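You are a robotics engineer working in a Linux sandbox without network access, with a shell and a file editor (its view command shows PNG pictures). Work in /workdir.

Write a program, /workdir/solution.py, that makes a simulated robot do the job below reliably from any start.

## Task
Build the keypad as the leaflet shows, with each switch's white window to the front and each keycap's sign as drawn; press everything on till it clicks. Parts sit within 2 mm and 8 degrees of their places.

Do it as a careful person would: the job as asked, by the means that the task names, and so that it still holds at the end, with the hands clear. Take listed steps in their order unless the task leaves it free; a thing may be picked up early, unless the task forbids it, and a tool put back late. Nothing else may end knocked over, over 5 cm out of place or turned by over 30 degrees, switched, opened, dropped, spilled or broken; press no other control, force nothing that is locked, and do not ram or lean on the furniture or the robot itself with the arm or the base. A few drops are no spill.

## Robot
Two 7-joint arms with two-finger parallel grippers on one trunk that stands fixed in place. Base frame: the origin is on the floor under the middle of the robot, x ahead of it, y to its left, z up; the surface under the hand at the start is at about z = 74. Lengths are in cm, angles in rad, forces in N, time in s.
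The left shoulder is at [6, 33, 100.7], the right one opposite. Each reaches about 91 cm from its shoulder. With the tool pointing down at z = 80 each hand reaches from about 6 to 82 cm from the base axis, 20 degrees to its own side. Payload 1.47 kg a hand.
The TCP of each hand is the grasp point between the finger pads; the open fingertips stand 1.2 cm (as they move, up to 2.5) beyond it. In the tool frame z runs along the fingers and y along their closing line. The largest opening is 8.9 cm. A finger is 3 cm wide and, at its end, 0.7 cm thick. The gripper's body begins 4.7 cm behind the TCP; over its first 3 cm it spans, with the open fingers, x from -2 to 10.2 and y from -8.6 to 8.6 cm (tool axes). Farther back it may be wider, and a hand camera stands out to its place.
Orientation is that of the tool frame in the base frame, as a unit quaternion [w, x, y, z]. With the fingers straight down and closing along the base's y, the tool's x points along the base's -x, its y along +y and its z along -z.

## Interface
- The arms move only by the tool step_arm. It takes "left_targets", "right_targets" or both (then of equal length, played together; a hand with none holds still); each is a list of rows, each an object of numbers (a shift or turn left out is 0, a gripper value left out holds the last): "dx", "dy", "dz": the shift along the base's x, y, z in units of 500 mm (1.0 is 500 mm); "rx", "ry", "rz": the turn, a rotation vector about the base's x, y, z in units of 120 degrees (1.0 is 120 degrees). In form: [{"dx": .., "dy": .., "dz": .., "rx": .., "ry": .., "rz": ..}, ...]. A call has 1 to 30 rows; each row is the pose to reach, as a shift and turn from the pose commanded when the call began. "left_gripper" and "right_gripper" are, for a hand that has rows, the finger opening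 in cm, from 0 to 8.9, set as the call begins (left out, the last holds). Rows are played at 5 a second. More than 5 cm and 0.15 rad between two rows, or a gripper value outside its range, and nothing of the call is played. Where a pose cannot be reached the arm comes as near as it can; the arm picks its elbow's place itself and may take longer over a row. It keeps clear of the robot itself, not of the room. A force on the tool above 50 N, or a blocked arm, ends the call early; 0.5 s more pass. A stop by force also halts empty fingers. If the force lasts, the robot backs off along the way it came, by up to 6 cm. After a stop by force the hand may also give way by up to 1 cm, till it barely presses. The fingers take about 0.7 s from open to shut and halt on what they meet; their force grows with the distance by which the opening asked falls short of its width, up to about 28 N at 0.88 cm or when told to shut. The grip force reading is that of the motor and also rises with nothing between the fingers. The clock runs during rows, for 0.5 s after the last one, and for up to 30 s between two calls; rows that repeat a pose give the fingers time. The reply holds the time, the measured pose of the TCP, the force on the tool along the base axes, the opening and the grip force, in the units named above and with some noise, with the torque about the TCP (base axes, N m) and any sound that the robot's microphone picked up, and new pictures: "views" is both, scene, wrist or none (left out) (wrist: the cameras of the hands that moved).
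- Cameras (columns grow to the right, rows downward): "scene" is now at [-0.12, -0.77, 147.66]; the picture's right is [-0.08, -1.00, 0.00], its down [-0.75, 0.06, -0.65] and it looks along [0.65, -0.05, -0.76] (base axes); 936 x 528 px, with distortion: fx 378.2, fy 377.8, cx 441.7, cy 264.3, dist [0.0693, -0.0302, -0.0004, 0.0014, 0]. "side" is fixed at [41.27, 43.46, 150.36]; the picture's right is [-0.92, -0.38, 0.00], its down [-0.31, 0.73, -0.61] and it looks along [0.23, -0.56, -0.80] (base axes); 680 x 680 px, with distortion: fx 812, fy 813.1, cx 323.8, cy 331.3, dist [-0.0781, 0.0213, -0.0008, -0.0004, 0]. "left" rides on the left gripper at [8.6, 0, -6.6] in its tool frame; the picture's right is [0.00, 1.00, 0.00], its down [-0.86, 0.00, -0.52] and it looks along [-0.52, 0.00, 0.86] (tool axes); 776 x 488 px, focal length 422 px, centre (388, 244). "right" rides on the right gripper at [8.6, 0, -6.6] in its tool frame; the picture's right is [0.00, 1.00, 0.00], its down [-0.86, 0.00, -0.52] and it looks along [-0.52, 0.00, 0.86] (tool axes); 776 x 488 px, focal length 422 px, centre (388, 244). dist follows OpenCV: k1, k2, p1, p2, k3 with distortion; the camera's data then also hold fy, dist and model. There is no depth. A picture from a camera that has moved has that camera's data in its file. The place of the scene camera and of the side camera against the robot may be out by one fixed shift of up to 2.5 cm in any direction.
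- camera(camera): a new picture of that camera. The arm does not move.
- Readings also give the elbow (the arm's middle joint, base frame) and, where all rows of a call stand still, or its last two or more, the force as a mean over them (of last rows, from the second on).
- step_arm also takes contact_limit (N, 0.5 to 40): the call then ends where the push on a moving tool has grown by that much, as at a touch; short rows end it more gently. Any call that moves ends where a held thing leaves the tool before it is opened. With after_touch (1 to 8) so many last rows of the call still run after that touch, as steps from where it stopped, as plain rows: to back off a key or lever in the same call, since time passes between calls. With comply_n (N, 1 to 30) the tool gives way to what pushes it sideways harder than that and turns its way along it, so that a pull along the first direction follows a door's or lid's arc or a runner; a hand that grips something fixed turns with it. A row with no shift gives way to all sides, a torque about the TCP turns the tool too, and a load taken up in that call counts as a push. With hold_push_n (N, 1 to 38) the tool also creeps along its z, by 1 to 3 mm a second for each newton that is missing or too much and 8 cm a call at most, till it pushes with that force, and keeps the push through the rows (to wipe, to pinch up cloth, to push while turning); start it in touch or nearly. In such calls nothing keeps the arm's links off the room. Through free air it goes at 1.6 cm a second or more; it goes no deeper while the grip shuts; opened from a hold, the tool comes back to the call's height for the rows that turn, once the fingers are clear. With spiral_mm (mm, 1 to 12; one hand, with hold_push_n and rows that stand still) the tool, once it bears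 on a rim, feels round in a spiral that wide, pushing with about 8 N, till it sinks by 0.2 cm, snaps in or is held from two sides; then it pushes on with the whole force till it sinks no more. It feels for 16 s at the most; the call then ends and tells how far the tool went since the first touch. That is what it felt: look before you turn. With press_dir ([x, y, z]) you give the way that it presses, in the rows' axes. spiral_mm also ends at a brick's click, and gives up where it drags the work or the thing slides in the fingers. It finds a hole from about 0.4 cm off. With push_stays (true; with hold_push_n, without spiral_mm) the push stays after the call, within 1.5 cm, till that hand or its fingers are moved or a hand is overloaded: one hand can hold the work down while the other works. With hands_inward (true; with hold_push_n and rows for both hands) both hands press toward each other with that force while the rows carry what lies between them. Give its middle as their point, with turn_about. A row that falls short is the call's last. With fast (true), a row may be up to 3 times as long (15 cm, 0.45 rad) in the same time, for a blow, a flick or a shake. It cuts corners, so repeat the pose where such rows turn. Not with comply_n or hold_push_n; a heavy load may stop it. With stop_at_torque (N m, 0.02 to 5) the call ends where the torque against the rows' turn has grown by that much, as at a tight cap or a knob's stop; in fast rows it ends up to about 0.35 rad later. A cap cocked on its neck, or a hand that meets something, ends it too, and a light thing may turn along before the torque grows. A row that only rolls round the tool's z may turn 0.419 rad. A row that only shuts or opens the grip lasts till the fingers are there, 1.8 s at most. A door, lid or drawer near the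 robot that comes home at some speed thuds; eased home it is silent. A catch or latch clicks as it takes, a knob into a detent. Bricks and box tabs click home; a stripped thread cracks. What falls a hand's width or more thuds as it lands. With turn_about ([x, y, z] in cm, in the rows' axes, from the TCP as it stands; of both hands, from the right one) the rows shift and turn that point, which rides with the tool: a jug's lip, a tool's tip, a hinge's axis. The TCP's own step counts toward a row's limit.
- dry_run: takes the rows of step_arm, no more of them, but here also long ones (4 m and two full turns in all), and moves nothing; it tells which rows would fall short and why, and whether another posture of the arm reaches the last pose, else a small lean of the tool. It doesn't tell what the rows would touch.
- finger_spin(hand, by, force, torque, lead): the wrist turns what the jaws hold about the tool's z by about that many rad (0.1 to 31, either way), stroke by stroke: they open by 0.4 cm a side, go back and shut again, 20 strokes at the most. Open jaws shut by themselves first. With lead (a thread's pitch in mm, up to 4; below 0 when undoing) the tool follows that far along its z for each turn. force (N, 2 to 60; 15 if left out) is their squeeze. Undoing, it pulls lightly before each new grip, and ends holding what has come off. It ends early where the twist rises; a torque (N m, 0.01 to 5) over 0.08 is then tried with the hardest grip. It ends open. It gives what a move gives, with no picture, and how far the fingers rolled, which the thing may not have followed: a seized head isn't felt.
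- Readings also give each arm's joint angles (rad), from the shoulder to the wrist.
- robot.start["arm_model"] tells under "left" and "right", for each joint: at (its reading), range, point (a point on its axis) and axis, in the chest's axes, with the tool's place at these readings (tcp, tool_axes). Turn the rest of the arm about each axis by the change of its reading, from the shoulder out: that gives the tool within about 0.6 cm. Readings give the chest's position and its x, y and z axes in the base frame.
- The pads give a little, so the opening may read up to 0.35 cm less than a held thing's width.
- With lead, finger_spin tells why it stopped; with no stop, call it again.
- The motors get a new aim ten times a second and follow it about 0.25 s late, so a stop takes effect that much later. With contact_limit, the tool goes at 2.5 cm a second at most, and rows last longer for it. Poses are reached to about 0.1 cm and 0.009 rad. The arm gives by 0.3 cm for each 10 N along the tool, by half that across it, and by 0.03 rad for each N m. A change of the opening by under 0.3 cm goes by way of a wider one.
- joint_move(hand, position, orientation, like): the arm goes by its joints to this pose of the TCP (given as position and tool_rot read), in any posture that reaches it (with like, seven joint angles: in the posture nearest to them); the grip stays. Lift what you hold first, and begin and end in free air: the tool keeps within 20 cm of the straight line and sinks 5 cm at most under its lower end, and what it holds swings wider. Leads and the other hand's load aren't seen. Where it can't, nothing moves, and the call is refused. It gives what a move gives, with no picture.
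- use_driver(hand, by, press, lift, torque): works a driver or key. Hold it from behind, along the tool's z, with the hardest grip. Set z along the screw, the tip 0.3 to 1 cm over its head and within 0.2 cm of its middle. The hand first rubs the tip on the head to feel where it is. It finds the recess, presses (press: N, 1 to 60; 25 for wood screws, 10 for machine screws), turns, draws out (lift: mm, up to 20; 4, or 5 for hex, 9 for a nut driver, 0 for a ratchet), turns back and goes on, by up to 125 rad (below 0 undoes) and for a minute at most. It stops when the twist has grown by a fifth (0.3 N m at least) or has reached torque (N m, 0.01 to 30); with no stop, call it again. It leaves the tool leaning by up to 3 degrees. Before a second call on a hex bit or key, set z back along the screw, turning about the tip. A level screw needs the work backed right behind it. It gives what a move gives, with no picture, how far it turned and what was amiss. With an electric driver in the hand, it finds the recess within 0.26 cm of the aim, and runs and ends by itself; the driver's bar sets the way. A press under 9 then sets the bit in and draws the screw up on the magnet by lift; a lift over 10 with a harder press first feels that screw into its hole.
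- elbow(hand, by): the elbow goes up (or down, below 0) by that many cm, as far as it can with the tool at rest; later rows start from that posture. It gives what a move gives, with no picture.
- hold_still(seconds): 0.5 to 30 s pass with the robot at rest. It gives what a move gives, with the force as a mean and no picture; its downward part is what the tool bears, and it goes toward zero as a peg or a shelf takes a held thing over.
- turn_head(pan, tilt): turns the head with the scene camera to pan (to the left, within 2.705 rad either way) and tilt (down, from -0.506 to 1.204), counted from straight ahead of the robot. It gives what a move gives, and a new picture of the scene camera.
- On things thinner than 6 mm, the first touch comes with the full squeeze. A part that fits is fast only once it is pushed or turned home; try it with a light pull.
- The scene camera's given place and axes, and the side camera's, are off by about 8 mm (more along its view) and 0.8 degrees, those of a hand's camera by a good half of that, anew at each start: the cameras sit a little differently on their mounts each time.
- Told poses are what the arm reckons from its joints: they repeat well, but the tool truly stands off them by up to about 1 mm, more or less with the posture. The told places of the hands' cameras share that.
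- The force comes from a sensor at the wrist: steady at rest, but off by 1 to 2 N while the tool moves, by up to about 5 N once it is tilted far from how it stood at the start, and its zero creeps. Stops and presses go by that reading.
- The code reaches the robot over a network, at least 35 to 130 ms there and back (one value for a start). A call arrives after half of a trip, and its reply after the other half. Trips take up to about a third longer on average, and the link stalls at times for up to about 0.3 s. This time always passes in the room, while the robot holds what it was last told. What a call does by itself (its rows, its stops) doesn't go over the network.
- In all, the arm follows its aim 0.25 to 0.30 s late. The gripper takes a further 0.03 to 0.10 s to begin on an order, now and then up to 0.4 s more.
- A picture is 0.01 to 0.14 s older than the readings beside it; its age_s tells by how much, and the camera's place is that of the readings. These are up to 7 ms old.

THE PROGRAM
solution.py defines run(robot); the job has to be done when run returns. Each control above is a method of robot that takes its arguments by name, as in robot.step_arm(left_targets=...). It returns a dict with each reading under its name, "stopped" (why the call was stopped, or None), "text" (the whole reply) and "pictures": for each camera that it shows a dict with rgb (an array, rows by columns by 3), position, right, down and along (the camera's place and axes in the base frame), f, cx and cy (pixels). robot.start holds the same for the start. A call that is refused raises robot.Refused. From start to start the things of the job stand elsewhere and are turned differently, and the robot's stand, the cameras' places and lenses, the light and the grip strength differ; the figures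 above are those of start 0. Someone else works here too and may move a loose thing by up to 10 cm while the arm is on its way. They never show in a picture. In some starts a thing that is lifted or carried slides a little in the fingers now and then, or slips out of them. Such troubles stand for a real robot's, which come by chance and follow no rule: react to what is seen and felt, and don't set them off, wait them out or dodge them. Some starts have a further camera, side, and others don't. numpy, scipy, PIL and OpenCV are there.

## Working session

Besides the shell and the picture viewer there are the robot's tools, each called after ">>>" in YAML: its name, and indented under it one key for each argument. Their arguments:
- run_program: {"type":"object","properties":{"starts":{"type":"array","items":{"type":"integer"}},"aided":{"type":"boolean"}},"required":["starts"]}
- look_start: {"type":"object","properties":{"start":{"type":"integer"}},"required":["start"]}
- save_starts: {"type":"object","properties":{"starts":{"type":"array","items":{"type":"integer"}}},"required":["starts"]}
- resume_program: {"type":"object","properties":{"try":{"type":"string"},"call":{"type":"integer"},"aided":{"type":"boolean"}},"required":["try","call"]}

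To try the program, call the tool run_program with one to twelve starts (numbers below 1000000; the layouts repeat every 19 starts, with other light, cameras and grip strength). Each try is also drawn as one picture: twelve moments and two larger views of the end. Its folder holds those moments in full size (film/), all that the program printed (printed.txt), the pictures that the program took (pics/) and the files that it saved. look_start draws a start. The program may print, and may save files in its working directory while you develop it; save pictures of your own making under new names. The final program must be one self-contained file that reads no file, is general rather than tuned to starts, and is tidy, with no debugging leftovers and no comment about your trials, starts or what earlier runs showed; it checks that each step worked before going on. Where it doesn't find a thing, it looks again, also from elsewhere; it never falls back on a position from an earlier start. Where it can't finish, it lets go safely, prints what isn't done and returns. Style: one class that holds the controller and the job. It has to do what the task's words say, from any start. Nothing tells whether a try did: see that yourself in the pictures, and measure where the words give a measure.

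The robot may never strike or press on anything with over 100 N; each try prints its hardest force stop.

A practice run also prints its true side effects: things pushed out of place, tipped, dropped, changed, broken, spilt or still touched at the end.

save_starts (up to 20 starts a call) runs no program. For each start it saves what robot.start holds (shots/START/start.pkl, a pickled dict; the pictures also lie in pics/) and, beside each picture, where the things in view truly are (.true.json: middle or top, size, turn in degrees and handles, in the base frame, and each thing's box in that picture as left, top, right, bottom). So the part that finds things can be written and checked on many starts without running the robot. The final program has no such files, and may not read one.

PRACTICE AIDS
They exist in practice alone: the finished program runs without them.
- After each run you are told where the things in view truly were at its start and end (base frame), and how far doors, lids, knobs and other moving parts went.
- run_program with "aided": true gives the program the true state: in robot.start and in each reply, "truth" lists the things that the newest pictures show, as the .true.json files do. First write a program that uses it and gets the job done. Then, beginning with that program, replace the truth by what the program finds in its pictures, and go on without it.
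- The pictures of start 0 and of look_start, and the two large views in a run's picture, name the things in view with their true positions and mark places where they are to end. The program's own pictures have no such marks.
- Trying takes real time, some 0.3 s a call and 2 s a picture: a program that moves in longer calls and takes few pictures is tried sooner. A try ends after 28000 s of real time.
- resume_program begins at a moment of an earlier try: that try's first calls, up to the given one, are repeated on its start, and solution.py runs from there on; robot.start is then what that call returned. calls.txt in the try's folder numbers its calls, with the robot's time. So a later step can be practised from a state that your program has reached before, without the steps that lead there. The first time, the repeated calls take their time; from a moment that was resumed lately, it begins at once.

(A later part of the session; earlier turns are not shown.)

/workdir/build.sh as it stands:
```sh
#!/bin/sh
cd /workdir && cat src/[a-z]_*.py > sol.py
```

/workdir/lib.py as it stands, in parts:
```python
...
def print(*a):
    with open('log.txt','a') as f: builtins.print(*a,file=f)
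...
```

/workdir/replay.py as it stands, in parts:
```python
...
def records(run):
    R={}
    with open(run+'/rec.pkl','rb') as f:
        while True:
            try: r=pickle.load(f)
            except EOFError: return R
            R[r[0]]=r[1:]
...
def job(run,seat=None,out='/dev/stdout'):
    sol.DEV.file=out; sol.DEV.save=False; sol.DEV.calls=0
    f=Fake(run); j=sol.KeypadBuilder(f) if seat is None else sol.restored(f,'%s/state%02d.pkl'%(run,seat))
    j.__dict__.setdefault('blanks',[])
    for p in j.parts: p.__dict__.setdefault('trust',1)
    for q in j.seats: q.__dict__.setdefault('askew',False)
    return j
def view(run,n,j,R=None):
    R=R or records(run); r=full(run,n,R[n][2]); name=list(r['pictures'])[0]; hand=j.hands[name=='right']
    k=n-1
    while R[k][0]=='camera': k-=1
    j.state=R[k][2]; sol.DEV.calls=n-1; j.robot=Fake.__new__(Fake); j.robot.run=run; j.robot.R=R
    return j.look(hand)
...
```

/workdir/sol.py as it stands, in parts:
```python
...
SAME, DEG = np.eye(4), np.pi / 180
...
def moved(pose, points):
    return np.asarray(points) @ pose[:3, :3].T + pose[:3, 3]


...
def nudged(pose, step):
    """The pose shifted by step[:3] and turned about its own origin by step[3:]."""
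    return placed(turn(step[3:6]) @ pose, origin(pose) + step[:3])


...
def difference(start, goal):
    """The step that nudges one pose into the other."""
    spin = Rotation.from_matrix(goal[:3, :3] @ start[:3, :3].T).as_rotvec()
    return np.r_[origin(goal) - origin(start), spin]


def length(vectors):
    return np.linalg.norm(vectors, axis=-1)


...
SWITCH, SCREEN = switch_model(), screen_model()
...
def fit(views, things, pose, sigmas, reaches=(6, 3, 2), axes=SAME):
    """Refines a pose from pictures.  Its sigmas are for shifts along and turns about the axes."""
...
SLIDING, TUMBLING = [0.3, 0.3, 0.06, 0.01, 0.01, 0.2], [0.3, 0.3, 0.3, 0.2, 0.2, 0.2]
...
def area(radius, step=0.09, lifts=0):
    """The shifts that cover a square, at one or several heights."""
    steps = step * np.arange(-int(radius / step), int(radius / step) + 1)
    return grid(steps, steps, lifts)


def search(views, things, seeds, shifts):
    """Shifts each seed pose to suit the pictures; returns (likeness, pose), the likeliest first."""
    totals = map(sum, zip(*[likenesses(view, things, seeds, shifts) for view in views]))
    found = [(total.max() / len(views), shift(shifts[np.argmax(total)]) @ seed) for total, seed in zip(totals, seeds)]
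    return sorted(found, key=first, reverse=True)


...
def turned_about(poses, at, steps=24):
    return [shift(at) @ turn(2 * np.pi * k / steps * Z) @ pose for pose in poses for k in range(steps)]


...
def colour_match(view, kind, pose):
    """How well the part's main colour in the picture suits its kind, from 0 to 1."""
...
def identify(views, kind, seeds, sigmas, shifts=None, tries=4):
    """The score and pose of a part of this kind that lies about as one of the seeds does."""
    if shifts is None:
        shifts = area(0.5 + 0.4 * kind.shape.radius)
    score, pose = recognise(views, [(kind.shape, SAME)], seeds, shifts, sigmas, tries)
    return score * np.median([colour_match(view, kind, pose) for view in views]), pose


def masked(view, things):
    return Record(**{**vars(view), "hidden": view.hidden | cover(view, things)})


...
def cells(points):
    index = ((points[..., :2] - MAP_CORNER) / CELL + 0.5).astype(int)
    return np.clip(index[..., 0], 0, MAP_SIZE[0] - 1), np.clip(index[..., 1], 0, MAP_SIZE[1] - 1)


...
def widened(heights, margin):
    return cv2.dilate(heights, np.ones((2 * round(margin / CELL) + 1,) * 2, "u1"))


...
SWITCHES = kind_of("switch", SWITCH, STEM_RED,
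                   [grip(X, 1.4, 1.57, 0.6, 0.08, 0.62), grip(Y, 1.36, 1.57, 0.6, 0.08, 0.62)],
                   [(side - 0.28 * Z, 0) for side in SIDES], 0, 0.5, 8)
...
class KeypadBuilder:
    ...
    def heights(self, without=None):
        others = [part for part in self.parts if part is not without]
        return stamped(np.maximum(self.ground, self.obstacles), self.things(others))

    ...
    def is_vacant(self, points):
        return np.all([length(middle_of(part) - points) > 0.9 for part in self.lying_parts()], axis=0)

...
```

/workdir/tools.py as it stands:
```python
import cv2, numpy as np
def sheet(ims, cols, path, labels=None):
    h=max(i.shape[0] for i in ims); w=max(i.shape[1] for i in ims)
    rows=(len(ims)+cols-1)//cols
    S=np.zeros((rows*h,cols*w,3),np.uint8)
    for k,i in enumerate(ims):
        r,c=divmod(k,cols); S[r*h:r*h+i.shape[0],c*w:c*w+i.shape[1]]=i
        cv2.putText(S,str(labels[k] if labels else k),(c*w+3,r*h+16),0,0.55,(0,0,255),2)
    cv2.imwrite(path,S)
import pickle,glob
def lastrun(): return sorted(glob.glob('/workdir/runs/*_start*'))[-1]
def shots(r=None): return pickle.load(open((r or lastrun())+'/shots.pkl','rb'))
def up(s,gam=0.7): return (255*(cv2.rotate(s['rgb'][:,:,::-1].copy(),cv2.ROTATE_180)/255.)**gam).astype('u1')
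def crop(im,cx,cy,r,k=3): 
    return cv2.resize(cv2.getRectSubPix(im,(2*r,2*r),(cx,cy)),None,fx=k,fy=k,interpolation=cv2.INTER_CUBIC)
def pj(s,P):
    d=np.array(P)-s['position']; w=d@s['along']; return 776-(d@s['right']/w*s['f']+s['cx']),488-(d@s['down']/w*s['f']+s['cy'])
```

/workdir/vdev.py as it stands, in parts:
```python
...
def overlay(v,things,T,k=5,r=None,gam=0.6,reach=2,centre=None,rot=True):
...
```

```bash
cd /workdir && grep -h "NOTE" runs/01[1-6]*/log.txt | grep -v "stops so far" | sed 's/^ *[0-9]* *[0-9.]* *NOTE //' | sed 's/[-0-9.]\+/N/g' | sort | uniq -c | sort -rn | head -30; cat replay.py | head -60
```

```text
    357 heard: snap
     29 stopped in row N (left hand): the force on the tool changed by as much as was asked; the commanded pose now lies on the row's line, as far along as the tool got
     13 left hand out of reach, approached as far as the arm can: row N (row N: joint N at its end (N is at the shoulder); short by N cm and N rad)
     10 stopped in row N (right hand): the force on the tool changed by as much as was asked; the commanded pose now lies on the row's line, as far along as the tool got
      6 stopped in row N (right hand): the force on the tool passed its limit at N N (the readings are from after the stop); the commanded pose is now the measured one
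      6 stopped in row N (left hand): the held thing left the tool; the commanded pose is now the measured one
      2 right hand out of reach, approached as far as the arm can: row N (row N: joint N at its end (N is at the shoulder); short by N cm and N rad)
      2 left hand out of reach, approached as far as the arm can: row N (row N: joint N, N at its end (N is at the shoulder); short by N cm and N rad)
      2 heard: pop
      1 stopped in row N (right hand): the arm was blocked; the commanded pose is now the measured one
      1 heard: thud
"""replay.py RUN [seat]: runs sol offline on the recorded replies"""
import sys,pickle,cv2,os,glob,numpy as np
import sol
def records(run):
    R={}
    with open(run+'/rec.pkl','rb') as f:
        while True:
            try: r=pickle.load(f)
            except EOFError: return R
            R[r[0]]=r[1:]
import functools
@functools.cache
def names(run):
    files=sorted((int(os.path.basename(f).split('_')[0]),f) for f in glob.glob(run+'/pics/*.png')); first=[n for n,f in files if n==files[0][0] and len([1 for m,_ in files if m==n])>1]
    return dict(zip([n for n,r in records(run).items() if r[0]=='camera'],[f for n,f in files[len(first):]]))
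def full(run,n,reply):
    return {**reply,'pictures':{c:{**p,'rgb':cv2.imread(names(run).get(n) or '%s/pics/000_%s.png'%(run,c))[:,:,::-1].copy()} for c,p in reply['pictures'].items()}}
class Fake:
    Refused=KeyError
    def __init__(s,run): s.run=run; s.R=records(run); s.start=full(run,0,s.R[0][2]) if 0 in s.R else None
    def __getattr__(s,control):
        def call(**a):
            sol.DEV.calls+=1; n=sol.DEV.calls
            if n not in s.R or s.R[n][0]!=control: raise SystemError('diverged at %d'%n)
            sol.DEV.t=s.R[n][2].get('t',sol.DEV.t)
            return full(s.run,n,s.R[n][2])
        return call
def job(run,seat=None,out='/dev/stdout'):
    sol.DEV.file=out; sol.DEV.save=False; sol.DEV.calls=0
    f=Fake(run); j=sol.KeypadBuilder(f) if seat is None else sol.restored(f,'%s/state%02d.pkl'%(run,seat))
    j.__dict__.setdefault('blanks',[])
    for p in j.parts: p.__dict__.setdefault('trust',1)
    for q in j.seats: q.__dict__.setdefault('askew',False)
    return j
def view(run,n,j,R=None):
    R=R or records(run); r=full(run,n,R[n][2]); name=list(r['pictures'])[0]; hand=j.hands[name=='right']
    k=n-1
    while R[k][0]=='camera': k-=1
    j.state=R[k][2]; sol.DEV.calls=n-1; j.robot=Fake.__new__(Fake); j.robot.run=run; j.robot.R=R
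    return j.look(hand)
if __name__=='__main__':
    j=job(sys.argv[1],int(sys.argv[2]) if len(sys.argv)>2 and sys.argv[2]!='-' else None)
    if len(sys.argv)>3: sol.DEV.seats=int(sys.argv[3])
    try: j.build()
    except SystemError as e: print(e)
```

```bash
cd /workdir && grep -v "stops so far" runs/016_start18/log.txt | sed -n 1,170p | cut -c1-200
```

```text
  18   14.8 body 0.85 [59.70 -13.21 76.16 0.000 0.000 -0.008]
  23   27.4 calibrated left [-0.03 -0.21 0.14 0.002 0.000 -0.004] [59.74 -12.98 76.34 0.000 0.000 -0.000] [0.81 0.77 0.84 0.85 0.86 0.79 0.85 0.83]
  28   37.9 calibrated right [-0.03 -0.55 0.48 0.003 0.006 -0.004] [59.66 -13.07 76.15 -0.000 0.000 -0.004] [0.93 0.92 0.87 0.89 0.86 0.84 0.84 0.80]
  28   37.9 fixture 0.76 [58.79 3.74 75.69 0.000 0.000 3.14]
  28   37.9 fixture 0.91 [69.36 6.01 75.45 0.000 0.000 0.005]
  28   37.9    noticed switch 0.82 1 [61.77 2.14 75.69 0.000 0.000 -0.036]
  28   37.9    noticed switch 0.81 1 [61.75 5.35 75.69 0.000 -0.000 1.54]
  28   37.9    noticed switch 0.80 1 [61.79 8.55 75.69 0.000 0.000 -0.021]
  28   37.9    noticed switch 0.82 1 [55.72 2.14 75.69 0.000 -0.000 1.57]
  28   37.9    noticed switch 0.80 1 [55.74 5.33 75.69 0.000 0.000 0.008]
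  28   37.9    noticed red keycap 0.97 1 [51.40 -24.18 74.55 -0.001 -0.001 -2.57]
  28   37.9    noticed orange keycap 0.96 1 [50.98 -29.60 74.55 -0.000 0.001 2.59]
  28   37.9    noticed blue keycap 0.95 1 [57.58 -33.31 74.55 -0.000 -0.000 0.068]
  28   37.9    noticed purple keycap 0.95 1 [62.59 -29.11 74.55 -0.000 0.000 1.38]
  28   37.9    noticed green keycap 0.95 1 [51.47 -33.30 74.55 -0.001 0.000 -1.53]
  28   37.9    noticed pink keycap 0.92 1 [59.08 -29.50 74.55 -0.000 -0.000 -0.097]
  28   37.9    noticed yellow keycap 0.90 1 [62.60 -24.91 74.54 0.000 -0.001 -1.45]
  28   37.9    noticed screen 0.86 0 [70.35 -1.95 75.00 -0.095 -0.43 -0.35]
  28   37.9    noticed white keycap 0.85 1 [57.60 -24.89 74.55 -0.001 0.000 -0.14]
  28   37.9    noticed switch 0.83 1 [61.58 -1.24 75.69 -0.000 0.000 0.031]
  28   37.9    noticed switch 0.81 1 [55.63 -1.23 75.69 -0.000 -0.000 0.006]
  28   37.9    noticed switch 0.80 1 [55.74 8.54 75.69 -0.001 -0.000 -1.59]
  28   37.9    noticed knob 0.84 1 [71.95 -21.83 74.55 -0.000 0.001 -0.000]
  28   37.9    noticed knob 0.89 1 [71.98 -34.34 74.55 0.001 0.001 0.000]
  28   37.9 ==== seat 0 cpu 36.75
  28   37.9 plan switch left cost 1.26 from [61.58 -1.24 75.69] 0.02 to [59.91 -8.22 76.25] 0.00 leans 0.02 0.00 own 0.81
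  31   71.7    follow tray [0.02 -0.00 0.03 0.000 0.002 0.003] 0.58
  31   71.7    seen 0.85 [0.16 0.15 -0.00 -0.001 0.001 -0.035]
  33   74.5       settle [-0.02 0.06 -0.09 0.001 -0.002 0.002]
  34   75.3       settle [0.09 -0.06 0.06 0.001 -0.004 0.002]
  36   77.2    gripped 1.36 [-0.20 -0.30 -0.10] [-0.06 -0.04 0.03 0.001 -0.004 -0.008]
  39   80.1    in hand 0.72 [-0.00 -0.01 0.02 -0.003 -0.004 -0.001] w 1.36
  39   80.1    follow body [0.04 0.00 0.10 0.000 0.000 0.002] 0.78
  40   81.1       press [0.08 -0.00 0.96 -0.002 -0.003 0.002] [0.00 0.00 0.00] 
  41   81.9       press [-0.00 -0.00 0.63 -0.002 -0.003 -0.000] [-0.10 -0.10 -0.10] 
  42   82.8       press [-0.03 -0.00 0.43 -0.002 -0.001 -0.000] [0.20 0.00 0.10] 
  43   83.6       press [-0.01 0.03 0.25 -0.002 -0.003 0.002] [1.00 -0.10 0.30] 
  44   84.7       press [0.05 -0.02 0.13 0.006 0.003 -0.000] [-0.40 0.80 3.30] 
  45   85.5       NOTE heard: snap
  45   85.5       press [0.05 0.02 0.03 0.000 -0.003 -0.000] [0.20 0.30 5.20] CLICK
  46   86.3       eased [0.05 0.01 0.03 0.004 -0.003 -0.000] [1.00 0.50 3.20] [-0.08 0.05 -0.15]
  47   87.3       let go [-0.05 0.02 -0.15 0.004 0.005 -0.000] [-0.40 0.10 1.00] 2.22
  48   88.5 ==== seat 1 cpu 37.74
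  48   88.5 plan switch right cost 1.44 from [61.80 2.15 75.73] 0.02 to [59.94 -10.32 76.35] 0.00 leans 0.02 0.00 own 0.87
  51   95.3    follow tray [-0.10 -0.15 -0.31 -0.001 0.000 -0.007] 0.66
  51   95.3    seen 0.88 [-0.00 0.00 -0.01 0.000 0.001 0.037]
  51   95.3 plan switch right cost 1.44 from [61.74 8.38 75.42] 0.02 to [59.94 -10.32 76.35] 0.00 leans 0.02 0.00 own 0.87
  53   97.2    follow tray [0.00 0.00 0.01 -0.001 0.000 0.003] 0.65
  53   97.2    seen 0.89 [-0.00 0.00 -0.01 0.001 0.002 0.015]
  55   99.8       settle [-0.02 0.04 -0.03 0.002 0.001 -0.000]
  56  100.8    gripped 1.40 [-1.10 0.10 0.40] [-0.04 0.04 -0.04 0.002 0.004 -0.000]
  59  104.7    in hand 0.92 [-0.06 -0.01 -0.03 0.004 0.000 -0.001] w 1.40
  59  104.7    follow body [-0.04 -0.08 -0.19 -0.001 0.001 -0.006] 0.81
  60  105.9       press [-0.03 -0.00 0.88 0.004 -0.005 0.000] [-0.20 -0.10 -0.50] 
  61  106.7       press [-0.04 -0.05 0.66 0.004 -0.005 0.000] [0.00 -0.10 -0.30] 
  62  107.6       press [0.02 0.08 0.42 -0.002 0.006 0.002] [0.00 -0.10 0.10] 
  63  108.6       press [-0.05 -0.01 0.11 -0.003 0.002 0.000] [-1.80 -0.70 0.60] 
  64  109.4       press [-0.06 -0.01 0.09 -0.002 -0.003 0.000] [-2.70 -0.70 3.10] 
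  65  110.2       NOTE heard: snap
  65  110.2       press [-0.11 -0.05 0.02 0.001 -0.005 0.000] [-0.90 -0.20 5.20] CLICK
  66  111.1       eased [-0.10 -0.04 0.03 -0.002 -0.003 0.000] [-0.30 0.20 -0.10] [-0.24 -0.06 -0.41]
  67  112.1       let go [-0.02 -0.05 0.01 -0.002 -0.003 0.000] [-0.40 -0.10 0.30] 2.26
  68  113.3 ==== seat 2 cpu 39.17
  68  113.3 plan switch right cost 1.44 from [55.55 -1.38 75.43] 0.02 to [59.90 -12.50 76.15] 0.00 leans 0.02 0.00 own 0.87
  70  115.0    follow tray [0.11 -0.05 -0.03 -0.000 0.001 -0.006] 0.64
  70  115.0    seen 0.88 [0.11 0.12 0.01 0.000 0.002 -0.010]
  72  117.7       settle [-0.03 -0.00 -0.04 -0.000 0.004 -0.003]
  73  118.7    gripped 1.40 [-1.10 0.00 0.60] [-0.07 0.04 -0.04 0.001 0.006 -0.000]
  75  121.8 FORCED DROP switch [59.93 -12.44 78.93]
  77  124.6 TROUBLE the part slipped out of the fingers
  80  128.9    follow body [-0.04 0.03 0.01 -0.000 0.000 0.001] 0.88
  80  128.9    follow tray [-0.03 0.15 -0.03 0.000 0.000 -0.000] 0.79
  80  128.9    follow tray [-0.20 -0.19 -0.04 -0.000 0.000 -0.007] 0.98
  80  128.9    noticed switch 0.65 0 [59.76 -12.29 77.05 -0.80 -2.03 1.42]
  82  136.8    follow body [-0.00 -0.05 0.02 -0.000 0.000 -0.001] 0.73
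  84  140.8    follow body [0.04 0.01 -0.02 -0.000 0.001 0.000] 0.79
  86  144.9    follow body [0.02 -0.00 0.05 0.001 0.000 0.001] 0.72
  86  144.9    examined switch 0.43 3 [60.15 -11.02 76.89] was [59.69 -12.36 77.01] tilt 80.44
  89  162.9    follow body [-0.07 0.04 -0.03 -0.000 0.000 0.000] 0.90
  89  162.9    follow tray [-0.02 -0.01 0.02 0.000 0.000 0.000] 0.76
  89  162.9    follow tray [0.03 0.04 -0.01 -0.000 0.000 -0.002] 0.98
  89  162.9    noticed switch 0.48 0 [59.75 -12.34 77.00 -0.83 -1.97 1.37]
  91  170.4    follow body [0.04 -0.02 -0.00 -0.001 0.001 -0.001] 0.73
  93  174.4    follow body [0.02 -0.02 0.01 0.000 0.001 0.001] 0.78
  95  178.4    follow body [0.02 -0.01 0.04 0.001 -0.000 0.000] 0.74
  95  178.4    follow tray [0.03 -0.02 0.15 0.000 0.000 -0.001] 0.79
  95  178.4    examined switch 0.51 3 [59.92 -12.41 76.45] was [59.67 -12.41 76.97] tilt 112.10
  95  178.4 shove right switch [60.00 -12.36 76.49] [1.55 -0.41 0.00] [-0.17 0.04 -0.98] [57.55 -11.78 79.63]
  98  202.2       settle [0.01 -0.03 -0.01 -0.004 -0.004 -0.006]
  99  203.5       NOTE stopped in row 4 (right hand): the force on the tool changed by as much as was asked; the commanded pose now lies on the row's line, as far along as the tool got
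 102  206.2    follow body [-0.09 0.06 -0.05 -0.000 0.000 -0.000] 0.83
 102  206.2    follow tray [-0.06 0.01 -0.12 -0.000 0.000 0.000] 0.87
 102  206.2    follow tray [-0.01 0.01 -0.02 -0.000 0.000 -0.001] 0.92
 102  206.2    noticed switch 0.42 0 [59.79 -12.30 76.99 -0.81 -1.97 1.52]
 104  212.8    follow body [0.05 -0.04 -0.03 -0.001 0.001 -0.001] 0.72
 106  216.9    follow body [0.03 -0.02 0.02 0.000 0.001 0.001] 0.78
 108  221.0    follow body [0.01 0.01 0.03 0.001 -0.000 0.001] 0.73
 108  221.0    follow tray [0.06 -0.02 0.11 0.000 0.000 0.000] 0.78
 108  221.0    examined switch 0.48 3 [59.94 -12.46 76.42] was [59.71 -12.37 76.96] tilt 104.08
 108  221.0 plan switch right cost 1.73 from [55.78 5.30 75.51] 0.06 to [59.93 -12.50 76.21] 0.00 leans 0.06 0.00 own 0.87
 110  235.8    follow tray [-0.07 -0.13 -0.05 0.001 0.000 0.000] 0.76
 110  235.8    seen 0.84 [0.00 0.00 -0.01 -0.000 0.000 -0.001]
 112  238.4       settle [-0.02 0.04 -0.11 0.007 -0.000 -0.002]
 113  239.2       settle [-0.03 0.04 0.04 -0.002 -0.000 -0.000]
 114  240.3    gripped 1.40 [-0.40 0.30 0.70] [-0.03 0.03 0.03 -0.002 -0.000 0.004]
 117  244.2    in hand 0.72 [-0.06 0.00 -0.05 0.001 -0.007 -0.000] w 1.40
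 117  244.2    follow body [-0.03 -0.01 -0.01 0.001 -0.000 -0.001] 0.81
 118  245.6       press [0.32 -0.08 1.81 0.009 -0.009 -0.003] [-1.20 -0.90 13.00] 
 119  246.4       eased [0.37 -0.06 1.77 0.009 -0.007 -0.003] [0.30 -0.60 12.70] [0.00 0.00 0.00]
 122  248.3    in hand 0.79 [-0.06 0.00 -0.06 -0.017 -0.004 0.000] w 1.40
 122  248.3    follow body [-0.01 0.01 0.01 0.001 -0.000 0.000] 0.81
 123  249.5       press [0.20 0.03 1.68 0.005 0.003 -0.001] [-2.80 -1.00 11.70] 
 124  250.4       eased [0.21 0.06 1.67 0.005 0.003 -0.001] [-2.30 -0.50 11.60] [0.00 0.00 0.00]
 127  252.0    in hand 0.81 [-0.05 -0.00 -0.03 -0.010 -0.021 0.000] w 1.40
 127  252.0    follow body [0.02 -0.02 -0.00 0.001 -0.000 0.000] 0.79
 128  253.2       NOTE stopped in row 2 (right hand): the force on the tool passed its limit at 54 N (the readings are from after the stop); the commanded pose is now the measured one
 128  253.2       press [0.47 0.10 1.83 0.011 -0.008 -0.001] [-11.80 0.10 -39.90] 
 129  254.1       press [0.23 0.04 1.90 0.014 -0.020 -0.001] [-7.40 0.50 -38.20] 
 130  254.9       press [0.09 -0.01 1.89 0.014 -0.028 -0.003] [-5.10 0.10 -36.20] 
 131  255.7       press [-0.01 -0.04 1.89 0.015 -0.035 -0.005] [-3.20 -0.70 -33.00] 
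 132  256.5       press [-0.12 -0.07 1.83 0.015 -0.035 -0.005] [-4.60 -1.30 -29.00] 
 133  257.4       press [-0.27 -0.16 1.76 0.017 -0.040 -0.006] [-4.00 -1.60 -27.20] 
 134  258.2       press [-0.49 -0.24 1.69 0.020 -0.037 -0.006] [-7.30 -1.80 -21.30] 
 135  259.0       press [-1.18 -0.55 0.82 0.011 -0.028 -0.009] [-8.60 -3.20 -32.60] 
 136  259.9       press [-1.52 -0.47 0.66 0.015 -0.032 -0.006] [-6.40 -1.50 -29.50] 
 137  260.7       press [-1.69 -0.41 0.65 0.018 -0.035 -0.003] [-5.80 -0.20 -27.10] 
 138  261.5       press [-1.90 -0.40 0.64 0.021 -0.038 -0.003] [-5.60 0.50 -23.50] 
 139  262.3       press [-2.08 -0.38 0.63 0.021 -0.041 -0.005] [-6.60 0.50 -18.60] 
 140  263.2       press [-2.31 -0.32 0.63 0.022 -0.045 -0.004] [-5.00 -0.10 -16.00] 
 141  264.0       press [-2.47 -0.28 0.62 0.025 -0.045 -0.004] [-6.40 -0.50 -12.40] 
 142  264.8       press [-2.67 -0.28 0.61 0.028 -0.051 -0.007] [-6.90 0.20 -7.10] 
 143  265.6       press [-2.90 -0.28 0.51 0.028 -0.054 -0.007] [-5.60 0.00 -6.10] 
 144  266.5       press [-3.11 -0.25 0.57 0.031 -0.057 -0.007] [-7.40 -0.20 0.40] 
 145  267.5       NOTE stopped in row 1 (right hand): the force on the tool passed its limit at 55 N (the readings are from after the stop); the commanded pose is now the measured one
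 145  267.5       press [-3.29 -0.23 0.65 0.034 -0.057 -0.004] [-14.00 0.20 -39.80] 
 146  268.3       press [-3.89 -0.27 0.39 0.034 -0.059 -0.007] [-11.10 0.30 -39.70] 
 147  269.1       press [-4.13 -0.26 0.41 0.032 -0.069 -0.008] [-8.20 0.20 -38.30] 
 148  270.0       press [-4.35 -0.22 0.41 0.037 -0.074 -0.009] [-5.70 0.40 -34.50] 
 149  270.8       press [-4.56 -0.21 0.43 0.039 -0.074 -0.008] [-6.70 0.90 -30.80] 
 150  271.6       press [-4.75 -0.17 0.41 0.037 -0.082 -0.011] [-6.10 -0.50 -26.40] 
 151  272.5       press [-4.84 -0.15 0.42 0.039 -0.088 -0.011] [-3.30 0.60 -24.60] 
 152  273.3       press [-4.85 -0.16 0.41 0.039 -0.091 -0.011] [-3.00 0.50 -19.50] 
 153  274.1       press [-4.88 -0.16 0.40 0.041 -0.095 -0.013] [-1.70 -0.10 -17.20] 
 154  274.9       press [-4.88 -0.15 0.38 0.041 -0.095 -0.013] [-2.80 -0.30 -13.30] 
 155  275.8       press [-4.89 -0.14 0.33 0.044 -0.10 -0.013] [-2.00 -1.00 -8.80] 
 156  276.6       press [-4.87 -0.15 0.31 0.048 -0.10 -0.014] [-0.90 -0.10 -6.50] 
 157  277.4       press [-4.86 -0.17 0.28 0.049 -0.10 -0.014] [-3.40 -0.90 -1.70] 
 159  278.2 TROUBLE step_arm was refused: row 1 steps farther than a row can; nothing moved
 163  287.5    follow tray [0.02 0.10 -0.08 0.000 0.000 -0.000] 0.82
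 163  287.5    noticed switch 0.84 1 [57.19 -9.65 76.21 -0.000 0.000 0.19]
 165  294.3    in hand 0.82 [0.12 0.00 0.15 0.000 0.023 0.000] w 1.40
 165  294.3    follow tray [-0.08 -0.04 0.04 -0.000 0.001 0.000] 0.71
 166  295.4       press [0.08 -0.04 0.91 -0.006 0.001 0.000] [0.10 -0.10 0.00] 
 167  296.3       press [0.05 -0.01 0.67 0.004 0.001 0.000] [0.00 -0.20 -0.40] 
 168  297.1       press [-0.00 0.06 0.47 0.004 0.001 0.000] [0.20 0.10 -0.10] 
 169  297.9       press [0.03 0.02 0.16 -0.006 0.003 0.000] [0.30 -0.20 -0.30] 
 170  298.8       press [-0.00 0.03 -0.00 0.002 0.001 0.000] [0.10 0.10 -0.10] 
 171  299.6       press [-0.00 0.02 -0.01 0.004 -0.001 0.000] [-2.20 -1.30 4.60] 
 172  300.4       eased [0.01 0.03 -0.01 0.004 -0.001 0.000] [-2.00 -1.50 4.40] [0.00 0.00 0.00]
 173  302.3       let go [-0.00 0.03 -0.00 0.004 0.001 0.002] [-0.30 0.30 0.60] 2.26
 174  303.5 plan switch right cost 4.36 from [57.19 -9.65 76.21] 0.01 to [59.91 -12.53 76.21] 0.00 leans 22.00 22.00 own 1.78
 176  307.3    seen 0.87 [0.01 0.03 0.00 -0.000 -0.001 0.014]
 178  309.8       settle [-0.09 -0.01 -0.08 0.001 -0.000 0.002]
 179  310.6       settle [-0.06 -0.03 0.02 0.001 -0.000 0.002]
 180  311.6    gripped 1.40 [-0.50 0.50 0.60] [-0.06 -0.03 0.01 0.001 -0.000 0.002]
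 182  314.5       NOTE heard: pop
 183  314.5    in hand 0.63 [-0.06 -0.01 -0.05 -0.002 -0.005 -0.001] w 1.40
 183  314.5    follow body [-1.60 1.65 -0.02 -0.000 0.000 0.22] 0.25
 183  314.5 TROUBLE the place for the switch is not where it was
 186  317.6    follow body [-1.98 1.57 -0.02 -0.000 0.000 0.15] 0.68
```

```bash
cd /workdir && cat t_crop.py; cat vdev.py | head -70; export OMP_NUM_THREADS=1; ./build.sh; python t_crop.py runs/016_start18 2 59.76,-12.29,77.05 2.5 w18.png 80 82 84 86 89 91 93 95
```

```text
"""t_crop.py RUN SEAT x,y,z R OUT n n n...: crops round a point in these calls' pictures (nearest camera call <= n)"""
import sys,replay,numpy as np,cv2
from sol import *
from tools import sheet
run,seat,at,R,out=sys.argv[1:6]; run='runs/'+run; at=np.array(eval(at)); R=float(R)
j=replay.job(run,int(seat),'/dev/null'); Rr=replay.records(run); ims=[]; labs=[]
for n in map(int,sys.argv[6:]):
    while Rr[n][0]!='camera': n-=1
    v=replay.view(run,n,j,Rr); c=project(v,at); d=length(at-origin(v.pose)); r=R*v.f/d; k=150/r
    im=cv2.warpAffine(v.rgb[:,:,::-1].copy(),np.array([[k,0,150-k*c[0]],[0,k,150-k*c[1]]]),(300,300),flags=cv2.INTER_CUBIC)
    ims.append(cv2.rotate((255*np.clip(im/255,0,1)**.6).astype('u1'),cv2.ROTATE_180)); labs.append('%d d%.0f'%(n,d))
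sheet(ims,5,'v/'+out,labs)
import pickle, numpy as np, cv2, sol
from sol import *
from tools import sheet, shots
from lib import q2R
np.set_printoptions(suppress=True,precision=3,linewidth=200)
BA=pickle.load(open('/workdir/ba0.pkl','rb'))[1]
import os
CAL=pickle.load(open('/workdir/cal17.pkl','rb')) if os.path.exists('/workdir/cal17.pkl') else dict(left=BA[:6],right=BA[6:12])
def toolpose(s):
    h=s['cam']; T=np.eye(4); T[:3,:3]=q2R(s['read'][h+'_tool_rot']); T[:3,3]=s['read'][h+'_position']; return T
def mkview(s,cal=None):
    T=np.eye(4); T[:3,:3]=np.stack([s['right'],s['down'],s['along']],1); T[:3,3]=s['position']
    if cal is None: cal=CAL[s['cam']]
    v=Record(rgb=s['rgb'].astype('f4'),f=s['f'],centre=np.array([s['cx'],s['cy']])-.5,pose=T@nudged(np.eye(4),cal),told=T,hidden=np.zeros(s['rgb'].shape[:2],'u1'))
    v.tool=toolpose(s); v.width=s['read'][s['cam']+'_gripper_width']
    v.hidden=cover(v,[(s,v.tool@T) for T in finger_poses(v.width) for s in (FINGER,KNUCKLE)])
    return v
def overlay(v,things,T,k=5,r=None,gam=0.6,reach=2,centre=None,rot=True):
    rel=inverse(v.pose)@T
    c=pixels(v,moved(rel@things[0][1],things[0][0].middle if centre is None else centre))
    if r is None: r=int(things[0][0].radius*v.f/length(origin(rel))*1.1)+4
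    x0,y0=int(c[0]-r),int(c[1]-r)
    im=cv2.warpAffine(v.rgb[:,:,::-1].copy(),np.array([[k,0,-k*x0+(k-1)/2],[0,k,-k*y0+(k-1)/2]],float),(int(2*r*k),int(2*r*k)),flags=cv2.INTER_CUBIC)
    im=(255*np.clip(im/255.,0,1)**gam).astype('u1')
    p=edge_targets(v,things,rel,reach)
    if p is not None:
        pts,tg,n,w,tr=p; sp=pixels(v,moved(rel,pts))
        for a,b,nn,t,ww in zip(sp,tg,n,tr,w):
            q=(a-[x0,y0]+.5)*k-.5; d=nn[::-1]*[1,-1]*k*0.6
            col=(0,255,0) if t>.5 and length(a-b)<.9 else (0,0,255) if t>.5 else (255,0,255)
            cv2.line(im,tuple(((q-d)*16).astype(int).tolist()),tuple(((q+d)*16).astype(int).tolist()),col,1,cv2.LINE_AA,4)
    return cv2.rotate(im,cv2.ROTATE_180) if rot else im
def wire(v,things,k=2,gam=.6):
    im=cv2.resize((255*np.clip(v.rgb[:,:,::-1]/255.,0,1)**gam).astype('u1'),None,fx=k,fy=k,interpolation=cv2.INTER_CUBIC)
    lab=np.zeros(im.shape[:2],'i4'); n=1
    for s,T in things:
        paint(lab,v,s,inverse(v.pose)@T,(n+s.group).tolist(),k); n+=len(s.colours)
    e=(lab!=np.roll(lab,1,0))|(lab!=np.roll(lab,1,1)); im[e]=(0,255,0)
    return cv2.rotate(im,cv2.ROTATE_180)
I4=np.eye(4)
from scipy.spatial import cKDTree
def shapefit(build,g,obs,sig=None,its=(6,3,3,2,2,2),gs=0.1,verbose=True):
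    """build(g)->dict name->shape ; obs: list of Record(views,name,T,sigmas[,axes]); free poses + shared dims"""
    keys=list(g); g0=dict(g); g=dict(g)
    for o in obs: o.T0=o.T.copy(); o.x=np.zeros(6)
    P=lambda o,x:nudged(o.T0,(x.reshape(2,3)@getattr(o,'axes',I4)[:3,:3].T).ravel())
    for it,r in enumerate(its):
        S=build(g); dS=[build({**g,k:g[k]+1e-6}) for k in keys]
        ng=len(keys); n=ng+6*len(obs); H=np.zeros((n,n)); b=np.zeros(n); allm=[]
        for j,o in enumerate(obs):
            sh=S[o.name]; tree=cKDTree(sh.spots); idx=np.r_[np.arange(ng),ng+6*j+np.arange(6)]
            o.x=o.x.copy()
            if it==0:
                cams=[inverse(v.pose) for v in o.views]
                o.x,_=align([(v,[(sh,I4)]) for v in o.views],lambda x:[c@P(o,x) for c in cams],o.sigmas,(getattr(o,'reach',8),3,2))
            o.share=[]
            for v in o.views:
                c=inverse(v.pose); p=edge_targets(v,[(sh,I4)],c@P(o,o.x),min(r,3))
                if len(p[0])==0: continue
                pts,tg,nn,w,tr=p; k=tree.query(pts)[1]
                f=lambda s,x:((pixels(v,moved(c@P(o,x),s.spots[k]))-tg)*nn).sum(1)
                m=f(sh,o.x); J=np.array([(f(d[o.name],o.x)-m)/1e-6 if len(d[o.name].spots)==len(sh.spots) else 0*m for d in dS]+[(f(sh,o.x+e)-m)/1e-4 for e in 1e-4*np.eye(6)])
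                W=J*w*tr*EDGE_WEIGHT/(1+(m/(r/3))**2); H[np.ix_(idx,idx)]+=W@J.T; b[idx]+=W@m; allm.append(m[tr>.5]); o.share.append(np.average(tr*(abs(m)<.9),weights=w))
        sg=np.r_[[ (sig or {}).get(k,gs) for k in keys],np.concatenate([o.sigmas for o in obs])]
        cur=np.r_[[g[k]-g0[k] for k in keys],np.concatenate([o.x for o in obs])]
        Hi=np.linalg.inv(H+np.diag(sg**-2.)); d=-Hi@(b+cur/sg**2)
        for i,k in enumerate(keys): g[k]+=d[i]
        for j,o in enumerate(obs): o.x=o.x+d[ng+6*j:ng+6*j+6]; o.T=P(o,o.x)
        if verbose: print(it,'median miss',np.median(abs(np.concatenate(allm))).round(3),'share',np.mean([np.mean(o.share) for o in obs if o.share]).round(3))
    print(', '.join('%s=%.3f(%.0f)'%(k,g[k],1000*np.sqrt(Hi[i,i])) for i,k in enumerate(keys)))Traceback (most recent call last):
  File "/workdir/t_crop.py", line 6, in <module>
    j=replay.job(run,int(seat),'/dev/null'); Rr=replay.records(run); ims=[]; labs=[]
  File "/workdir/replay.py", line 30, in job
    f=Fake(run); j=sol.KeypadBuilder(f) if seat is None else sol.restored(f,'%s/state%02d.pkl'%(run,seat))
  File "/workdir/replay.py", line 20, in __init__
    def __init__(s,run): s.run=run; s.R=records(run); s.start=full(run,0,s.R[0][2]) if 0 in s.R else None
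                                        ~~~~~~~^^^^^
  File "/workdir/replay.py", line 6, in records
    with open(run+'/rec.pkl','rb') as f:
         ~~~~^^^^^^^^^^^^^^^^^^^^^
FileNotFoundError: [Errno 2] No such file or directory: 'runs/runs/016_start18/rec.pkl'
```

```bash
cd /workdir && export OMP_NUM_THREADS=1; python t_crop.py 016_start18 2 59.76,-12.29,77.05 2.5 w18.png 80 82 84 86 89 91 93 95 102 104
```

```text
(no output)
```

View /workdir/v/w18.png

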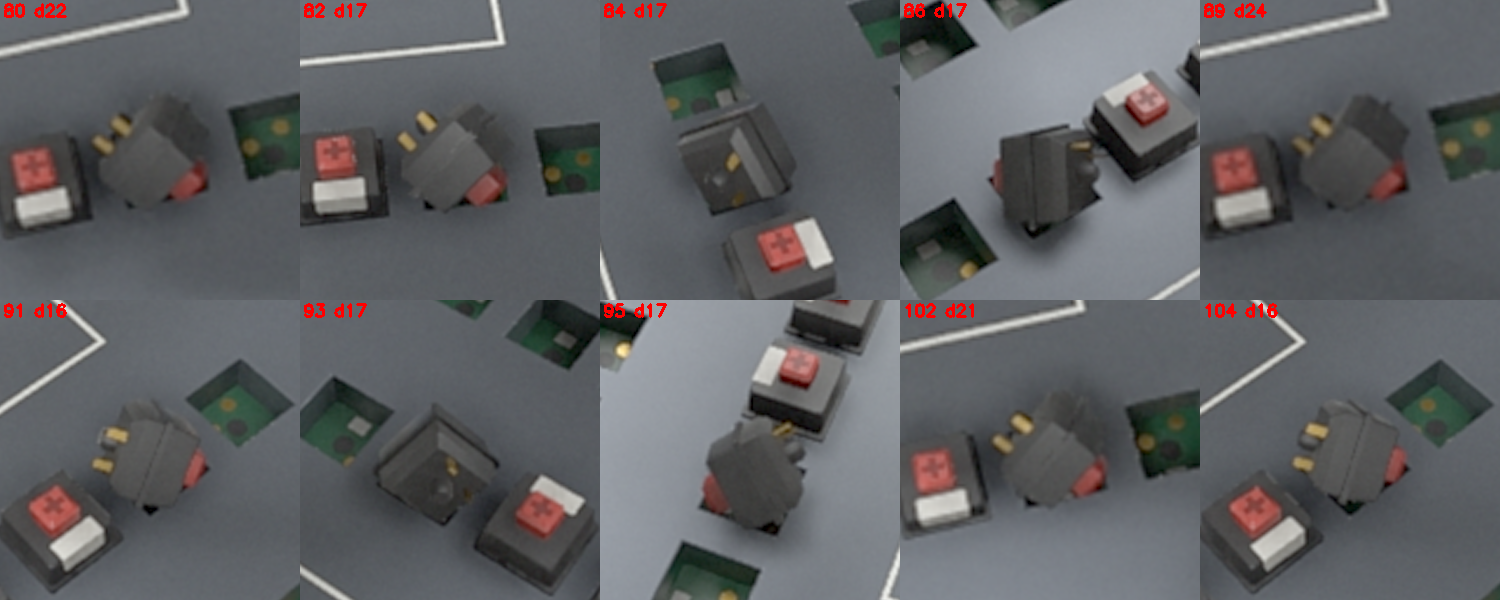

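```bash
cd /workdir && export OMP_NUM_THREADS=1; cat > t_w18.py <<'E'
import replay,numpy as np,cv2,time
from sol import *
from vdev import overlay
from tools import sheet
run='runs/016_start18'; j=replay.job(run,2,'/dev/null'); R=replay.records(run)
prior=nudged(SAME,np.array([59.76,-12.29,77.05,-0.80,-2.03,1.42]))
ims=[];labs=[]
for ns in ((82,84,86),(91,93,95),(104,106,108)):
    views=[replay.view(run,n,j,R) for n in ns]
    for mask in (0,1):
        vs=[masked(v,[(p.kind.shape,p.pose) for p in j.parts if p.seated]) for v in views] if mask else views
        t=time.time()
        s,pose=identify(vs,SWITCHES,[prior],TUMBLING,area(0.4,lifts=np.arange(-.6,.61,.15)))
        sh=[fit([v],[(SWITCH,SAME)],pose,[.05,.05,.05,.01,.01,.01],(3,2))[1] for v in vs]
        lk=[search([v],[(SWITCH,SAME)],[pose],area(.2))[0][0] for v in vs]
        print(ns,mask,round(s,2),difference(SAME,pose),np.round(sh,2),np.round(lk,2),[round(colour_match(v,SWITCHES,pose),2) for v in vs],time.time()-t)
        if mask:
            ims+=[cv2.resize(overlay(v,[(SWITCH,SAME)],pose),(300,300)) for v in vs]; labs+=[str(n) for n in ns]
        at=moved(prior,SWITCH.middle)
        room, spots = j.heights(), at + area(1.8, lifts=np.arange(-2, 2.6, 0.15))
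        highest = widened(room, 1.2) + 0.4 + 0.6 * SWITCH.radius
        spots = spots[(spots[:, 2] > room[cells(spots)]) & (spots[:, 2] < highest[cells(spots)]) & j.is_vacant(spots)]
        m=search(vs,[(SWITCH,SAME)],turned_about(SWITCHES.any_way,at,16),spots-at)
        print('   top',[(round(a,2),round(length(difference(b,pose)[3:]),2),round(length(difference(b,pose)[:3]),2)) for a,b in m[:10]])
        k=next(i for i,(a,b) in enumerate(m) if length(difference(b,pose)[3:])<.35); print('   first right',k,m[k][0],difference(m[k][1],pose))
sheet(ims,3,'v/w18b.png',labs)
E
python t_w18.py
```

```text
(82, 84, 86) 0 0.43 [ 60.071 -12.405  76.478  -0.838  -2.089   1.39 ] [0.6  0.22 0.38] [0.63 0.39 0.62] [np.float64(1.0), 0.95, 0.95] 0.14662933349609375
   top [(np.float32(0.59), np.float64(2.36), np.float64(1.37)), (np.float32(0.58), np.float64(2.34), np.float64(1.37)), (np.float32(0.58), np.float64(2.53), np.float64(1.31)), (np.float32(0.57), np.float64(2.78), np.float64(1.26)), (np.float32(0.57), np.float64(2.32), np.float64(1.24)), (np.float32(0.57), np.float64(1.98), np.float64(1.25)), (np.float32(0.57), np.float64(2.73), np.float64(1.32)), (np.float32(0.57), np.float64(2.16), np.float64(1.25)), (np.float32(0.57), np.float64(2.45), np.float64(1.25)), (np.float32(0.56), np.float64(2.35), np.float64(1.38))]
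   first right 118 0.4701681 [-0.041  0.069 -0.093 -0.032  0.171  0.033]
(82, 84, 86) 1 0.45 [ 60.073 -12.409  76.494  -0.839  -2.088   1.368] [0.61 0.23 0.34] [0.66 0.44 0.67] [np.float64(1.0), 0.95, 0.95] 0.1261305809020996
   top [(np.float32(0.63), np.float64(0.92), np.float64(0.15)), (np.float32(0.63), np.float64(0.42), np.float64(0.15)), (np.float32(0.62), np.float64(1.02), np.float64(0.17)), (np.float32(0.61), np.float64(1.52), np.float64(0.32)), (np.float32(0.6), np.float64(2.51), np.float64(0.23)), (np.float32(0.6), np.float64(1.53), np.float64(0.23)), (np.float32(0.59), np.float64(0.55), np.float64(0.09)), (np.float32(0.59), np.float64(2.48), np.float64(0.12)), (np.float32(0.59), np.float64(1.65), np.float64(0.31)), (np.float32(0.59), np.float64(2.94), np.float64(0.28))]
   first right 12 0.5861862 [ 0.046 -0.035  0.253  0.155 -0.052 -0.035]
(91, 93, 95) 0 0.39 [ 60.148 -12.536  76.508  -0.671  -2.064   1.355] [0.39 0.24 0.31] [0.55 0.46 0.58] [0.95, 0.95, np.float64(0.99)] 0.12201738357543945
   top [(np.float32(0.58), np.float64(2.34), np.float64(1.5)), (np.float32(0.58), np.float64(2.36), np.float64(1.5)), (np.float32(0.56), np.float64(2.55), np.float64(1.42)), (np.float32(0.56), np.float64(0.33), np.float64(0.18)), (np.float32(0.56), np.float64(2.27), np.float64(1.25)), (np.float32(0.56), np.float64(2.73), np.float64(1.35)), (np.float32(0.55), np.float64(2.17), np.float64(1.25)), (np.float32(0.55), np.float64(2.52), np.float64(1.5)), (np.float32(0.55), np.float64(2.3), np.float64(1.49)), (np.float32(0.55), np.float64(2.24), np.float64(1.49))]
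   first right 3 0.55952877 [ 0.107 -0.138 -0.047 -0.271 -0.158  0.096]
(91, 93, 95) 1 0.42 [ 60.015 -12.327  76.457  -0.71   -2.07    1.412] [0.36 0.23 0.42] [0.56 0.5  0.68] [0.95, 0.95, np.float64(0.99)] 0.11937880516052246
   top [(np.float32(0.65), np.float64(0.39), np.float64(0.12)), (np.float32(0.63), np.float64(0.95), np.float64(0.22)), (np.float32(0.63), np.float64(1.44), np.float64(0.24)), (np.float32(0.61), np.float64(0.85), np.float64(0.05)), (np.float32(0.6), np.float64(0.47), np.float64(0.14)), (np.float32(0.6), np.float64(2.41), np.float64(0.23)), (np.float32(0.6), np.float64(1.56), np.float64(0.13)), (np.float32(0.59), np.float64(2.24), np.float64(0.16)), (np.float32(0.59), np.float64(0.16), np.float64(0.22)), (np.float32(0.59), np.float64(3.01), np.float64(0.25))]
   first right 8 0.5894282 [-0.012 -0.043  0.215  0.155  0.034  0.023]
(104, 106, 108) 0 0.37 [ 60.142 -12.562  76.511  -0.782  -1.979   1.399] [0.4  0.24 0.29] [0.53 0.42 0.58] [0.95, 0.95, np.float64(1.0)] 0.1272423267364502
   top [(np.float32(0.57), np.float64(2.29), np.float64(1.43)), (np.float32(0.56), np.float64(2.29), np.float64(1.52)), (np.float32(0.56), np.float64(2.26), np.float64(1.27)), (np.float32(0.56), np.float64(2.47), np.float64(1.44)), (np.float32(0.56), np.float64(2.09), np.float64(1.27)), (np.float32(0.55), np.float64(2.67), np.float64(1.38)), (np.float32(0.55), np.float64(2.28), np.float64(1.28)), (np.float32(0.55), np.float64(0.39), np.float64(0.2)), (np.float32(0.55), np.float64(0.97), np.float64(0.24)), (np.float32(0.54), np.float64(2.44), np.float64(1.52))]
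   first right 37 0.5070235 [ 0.115 -0.188  0.119  0.127  0.052 -0.066]
(104, 106, 108) 1 0.42 [ 60.03  -12.319  76.456  -0.737  -2.064   1.433] [0.33 0.18 0.52] [0.55 0.48 0.68] [0.95, 0.95, np.float64(1.0)] 0.12659549713134766
   top [(np.float32(0.64), np.float64(0.41), np.float64(0.13)), (np.float32(0.63), np.float64(0.98), np.float64(0.13)), (np.float32(0.62), np.float64(1.47), np.float64(0.25)), (np.float32(0.6), np.float64(1.59), np.float64(0.24)), (np.float32(0.6), np.float64(0.88), np.float64(0.04)), (np.float32(0.59), np.float64(0.14), np.float64(0.08)), (np.float32(0.59), np.float64(2.53), np.float64(0.23)), (np.float32(0.58), np.float64(2.44), np.float64(0.1)), (np.float32(0.58), np.float64(3.04), np.float64(0.26)), (np.float32(0.58), np.float64(0.49), np.float64(0.29))]
   first right 5 0.58706933 [0.003 0.055 0.065 0.132 0.019 0.018]
```

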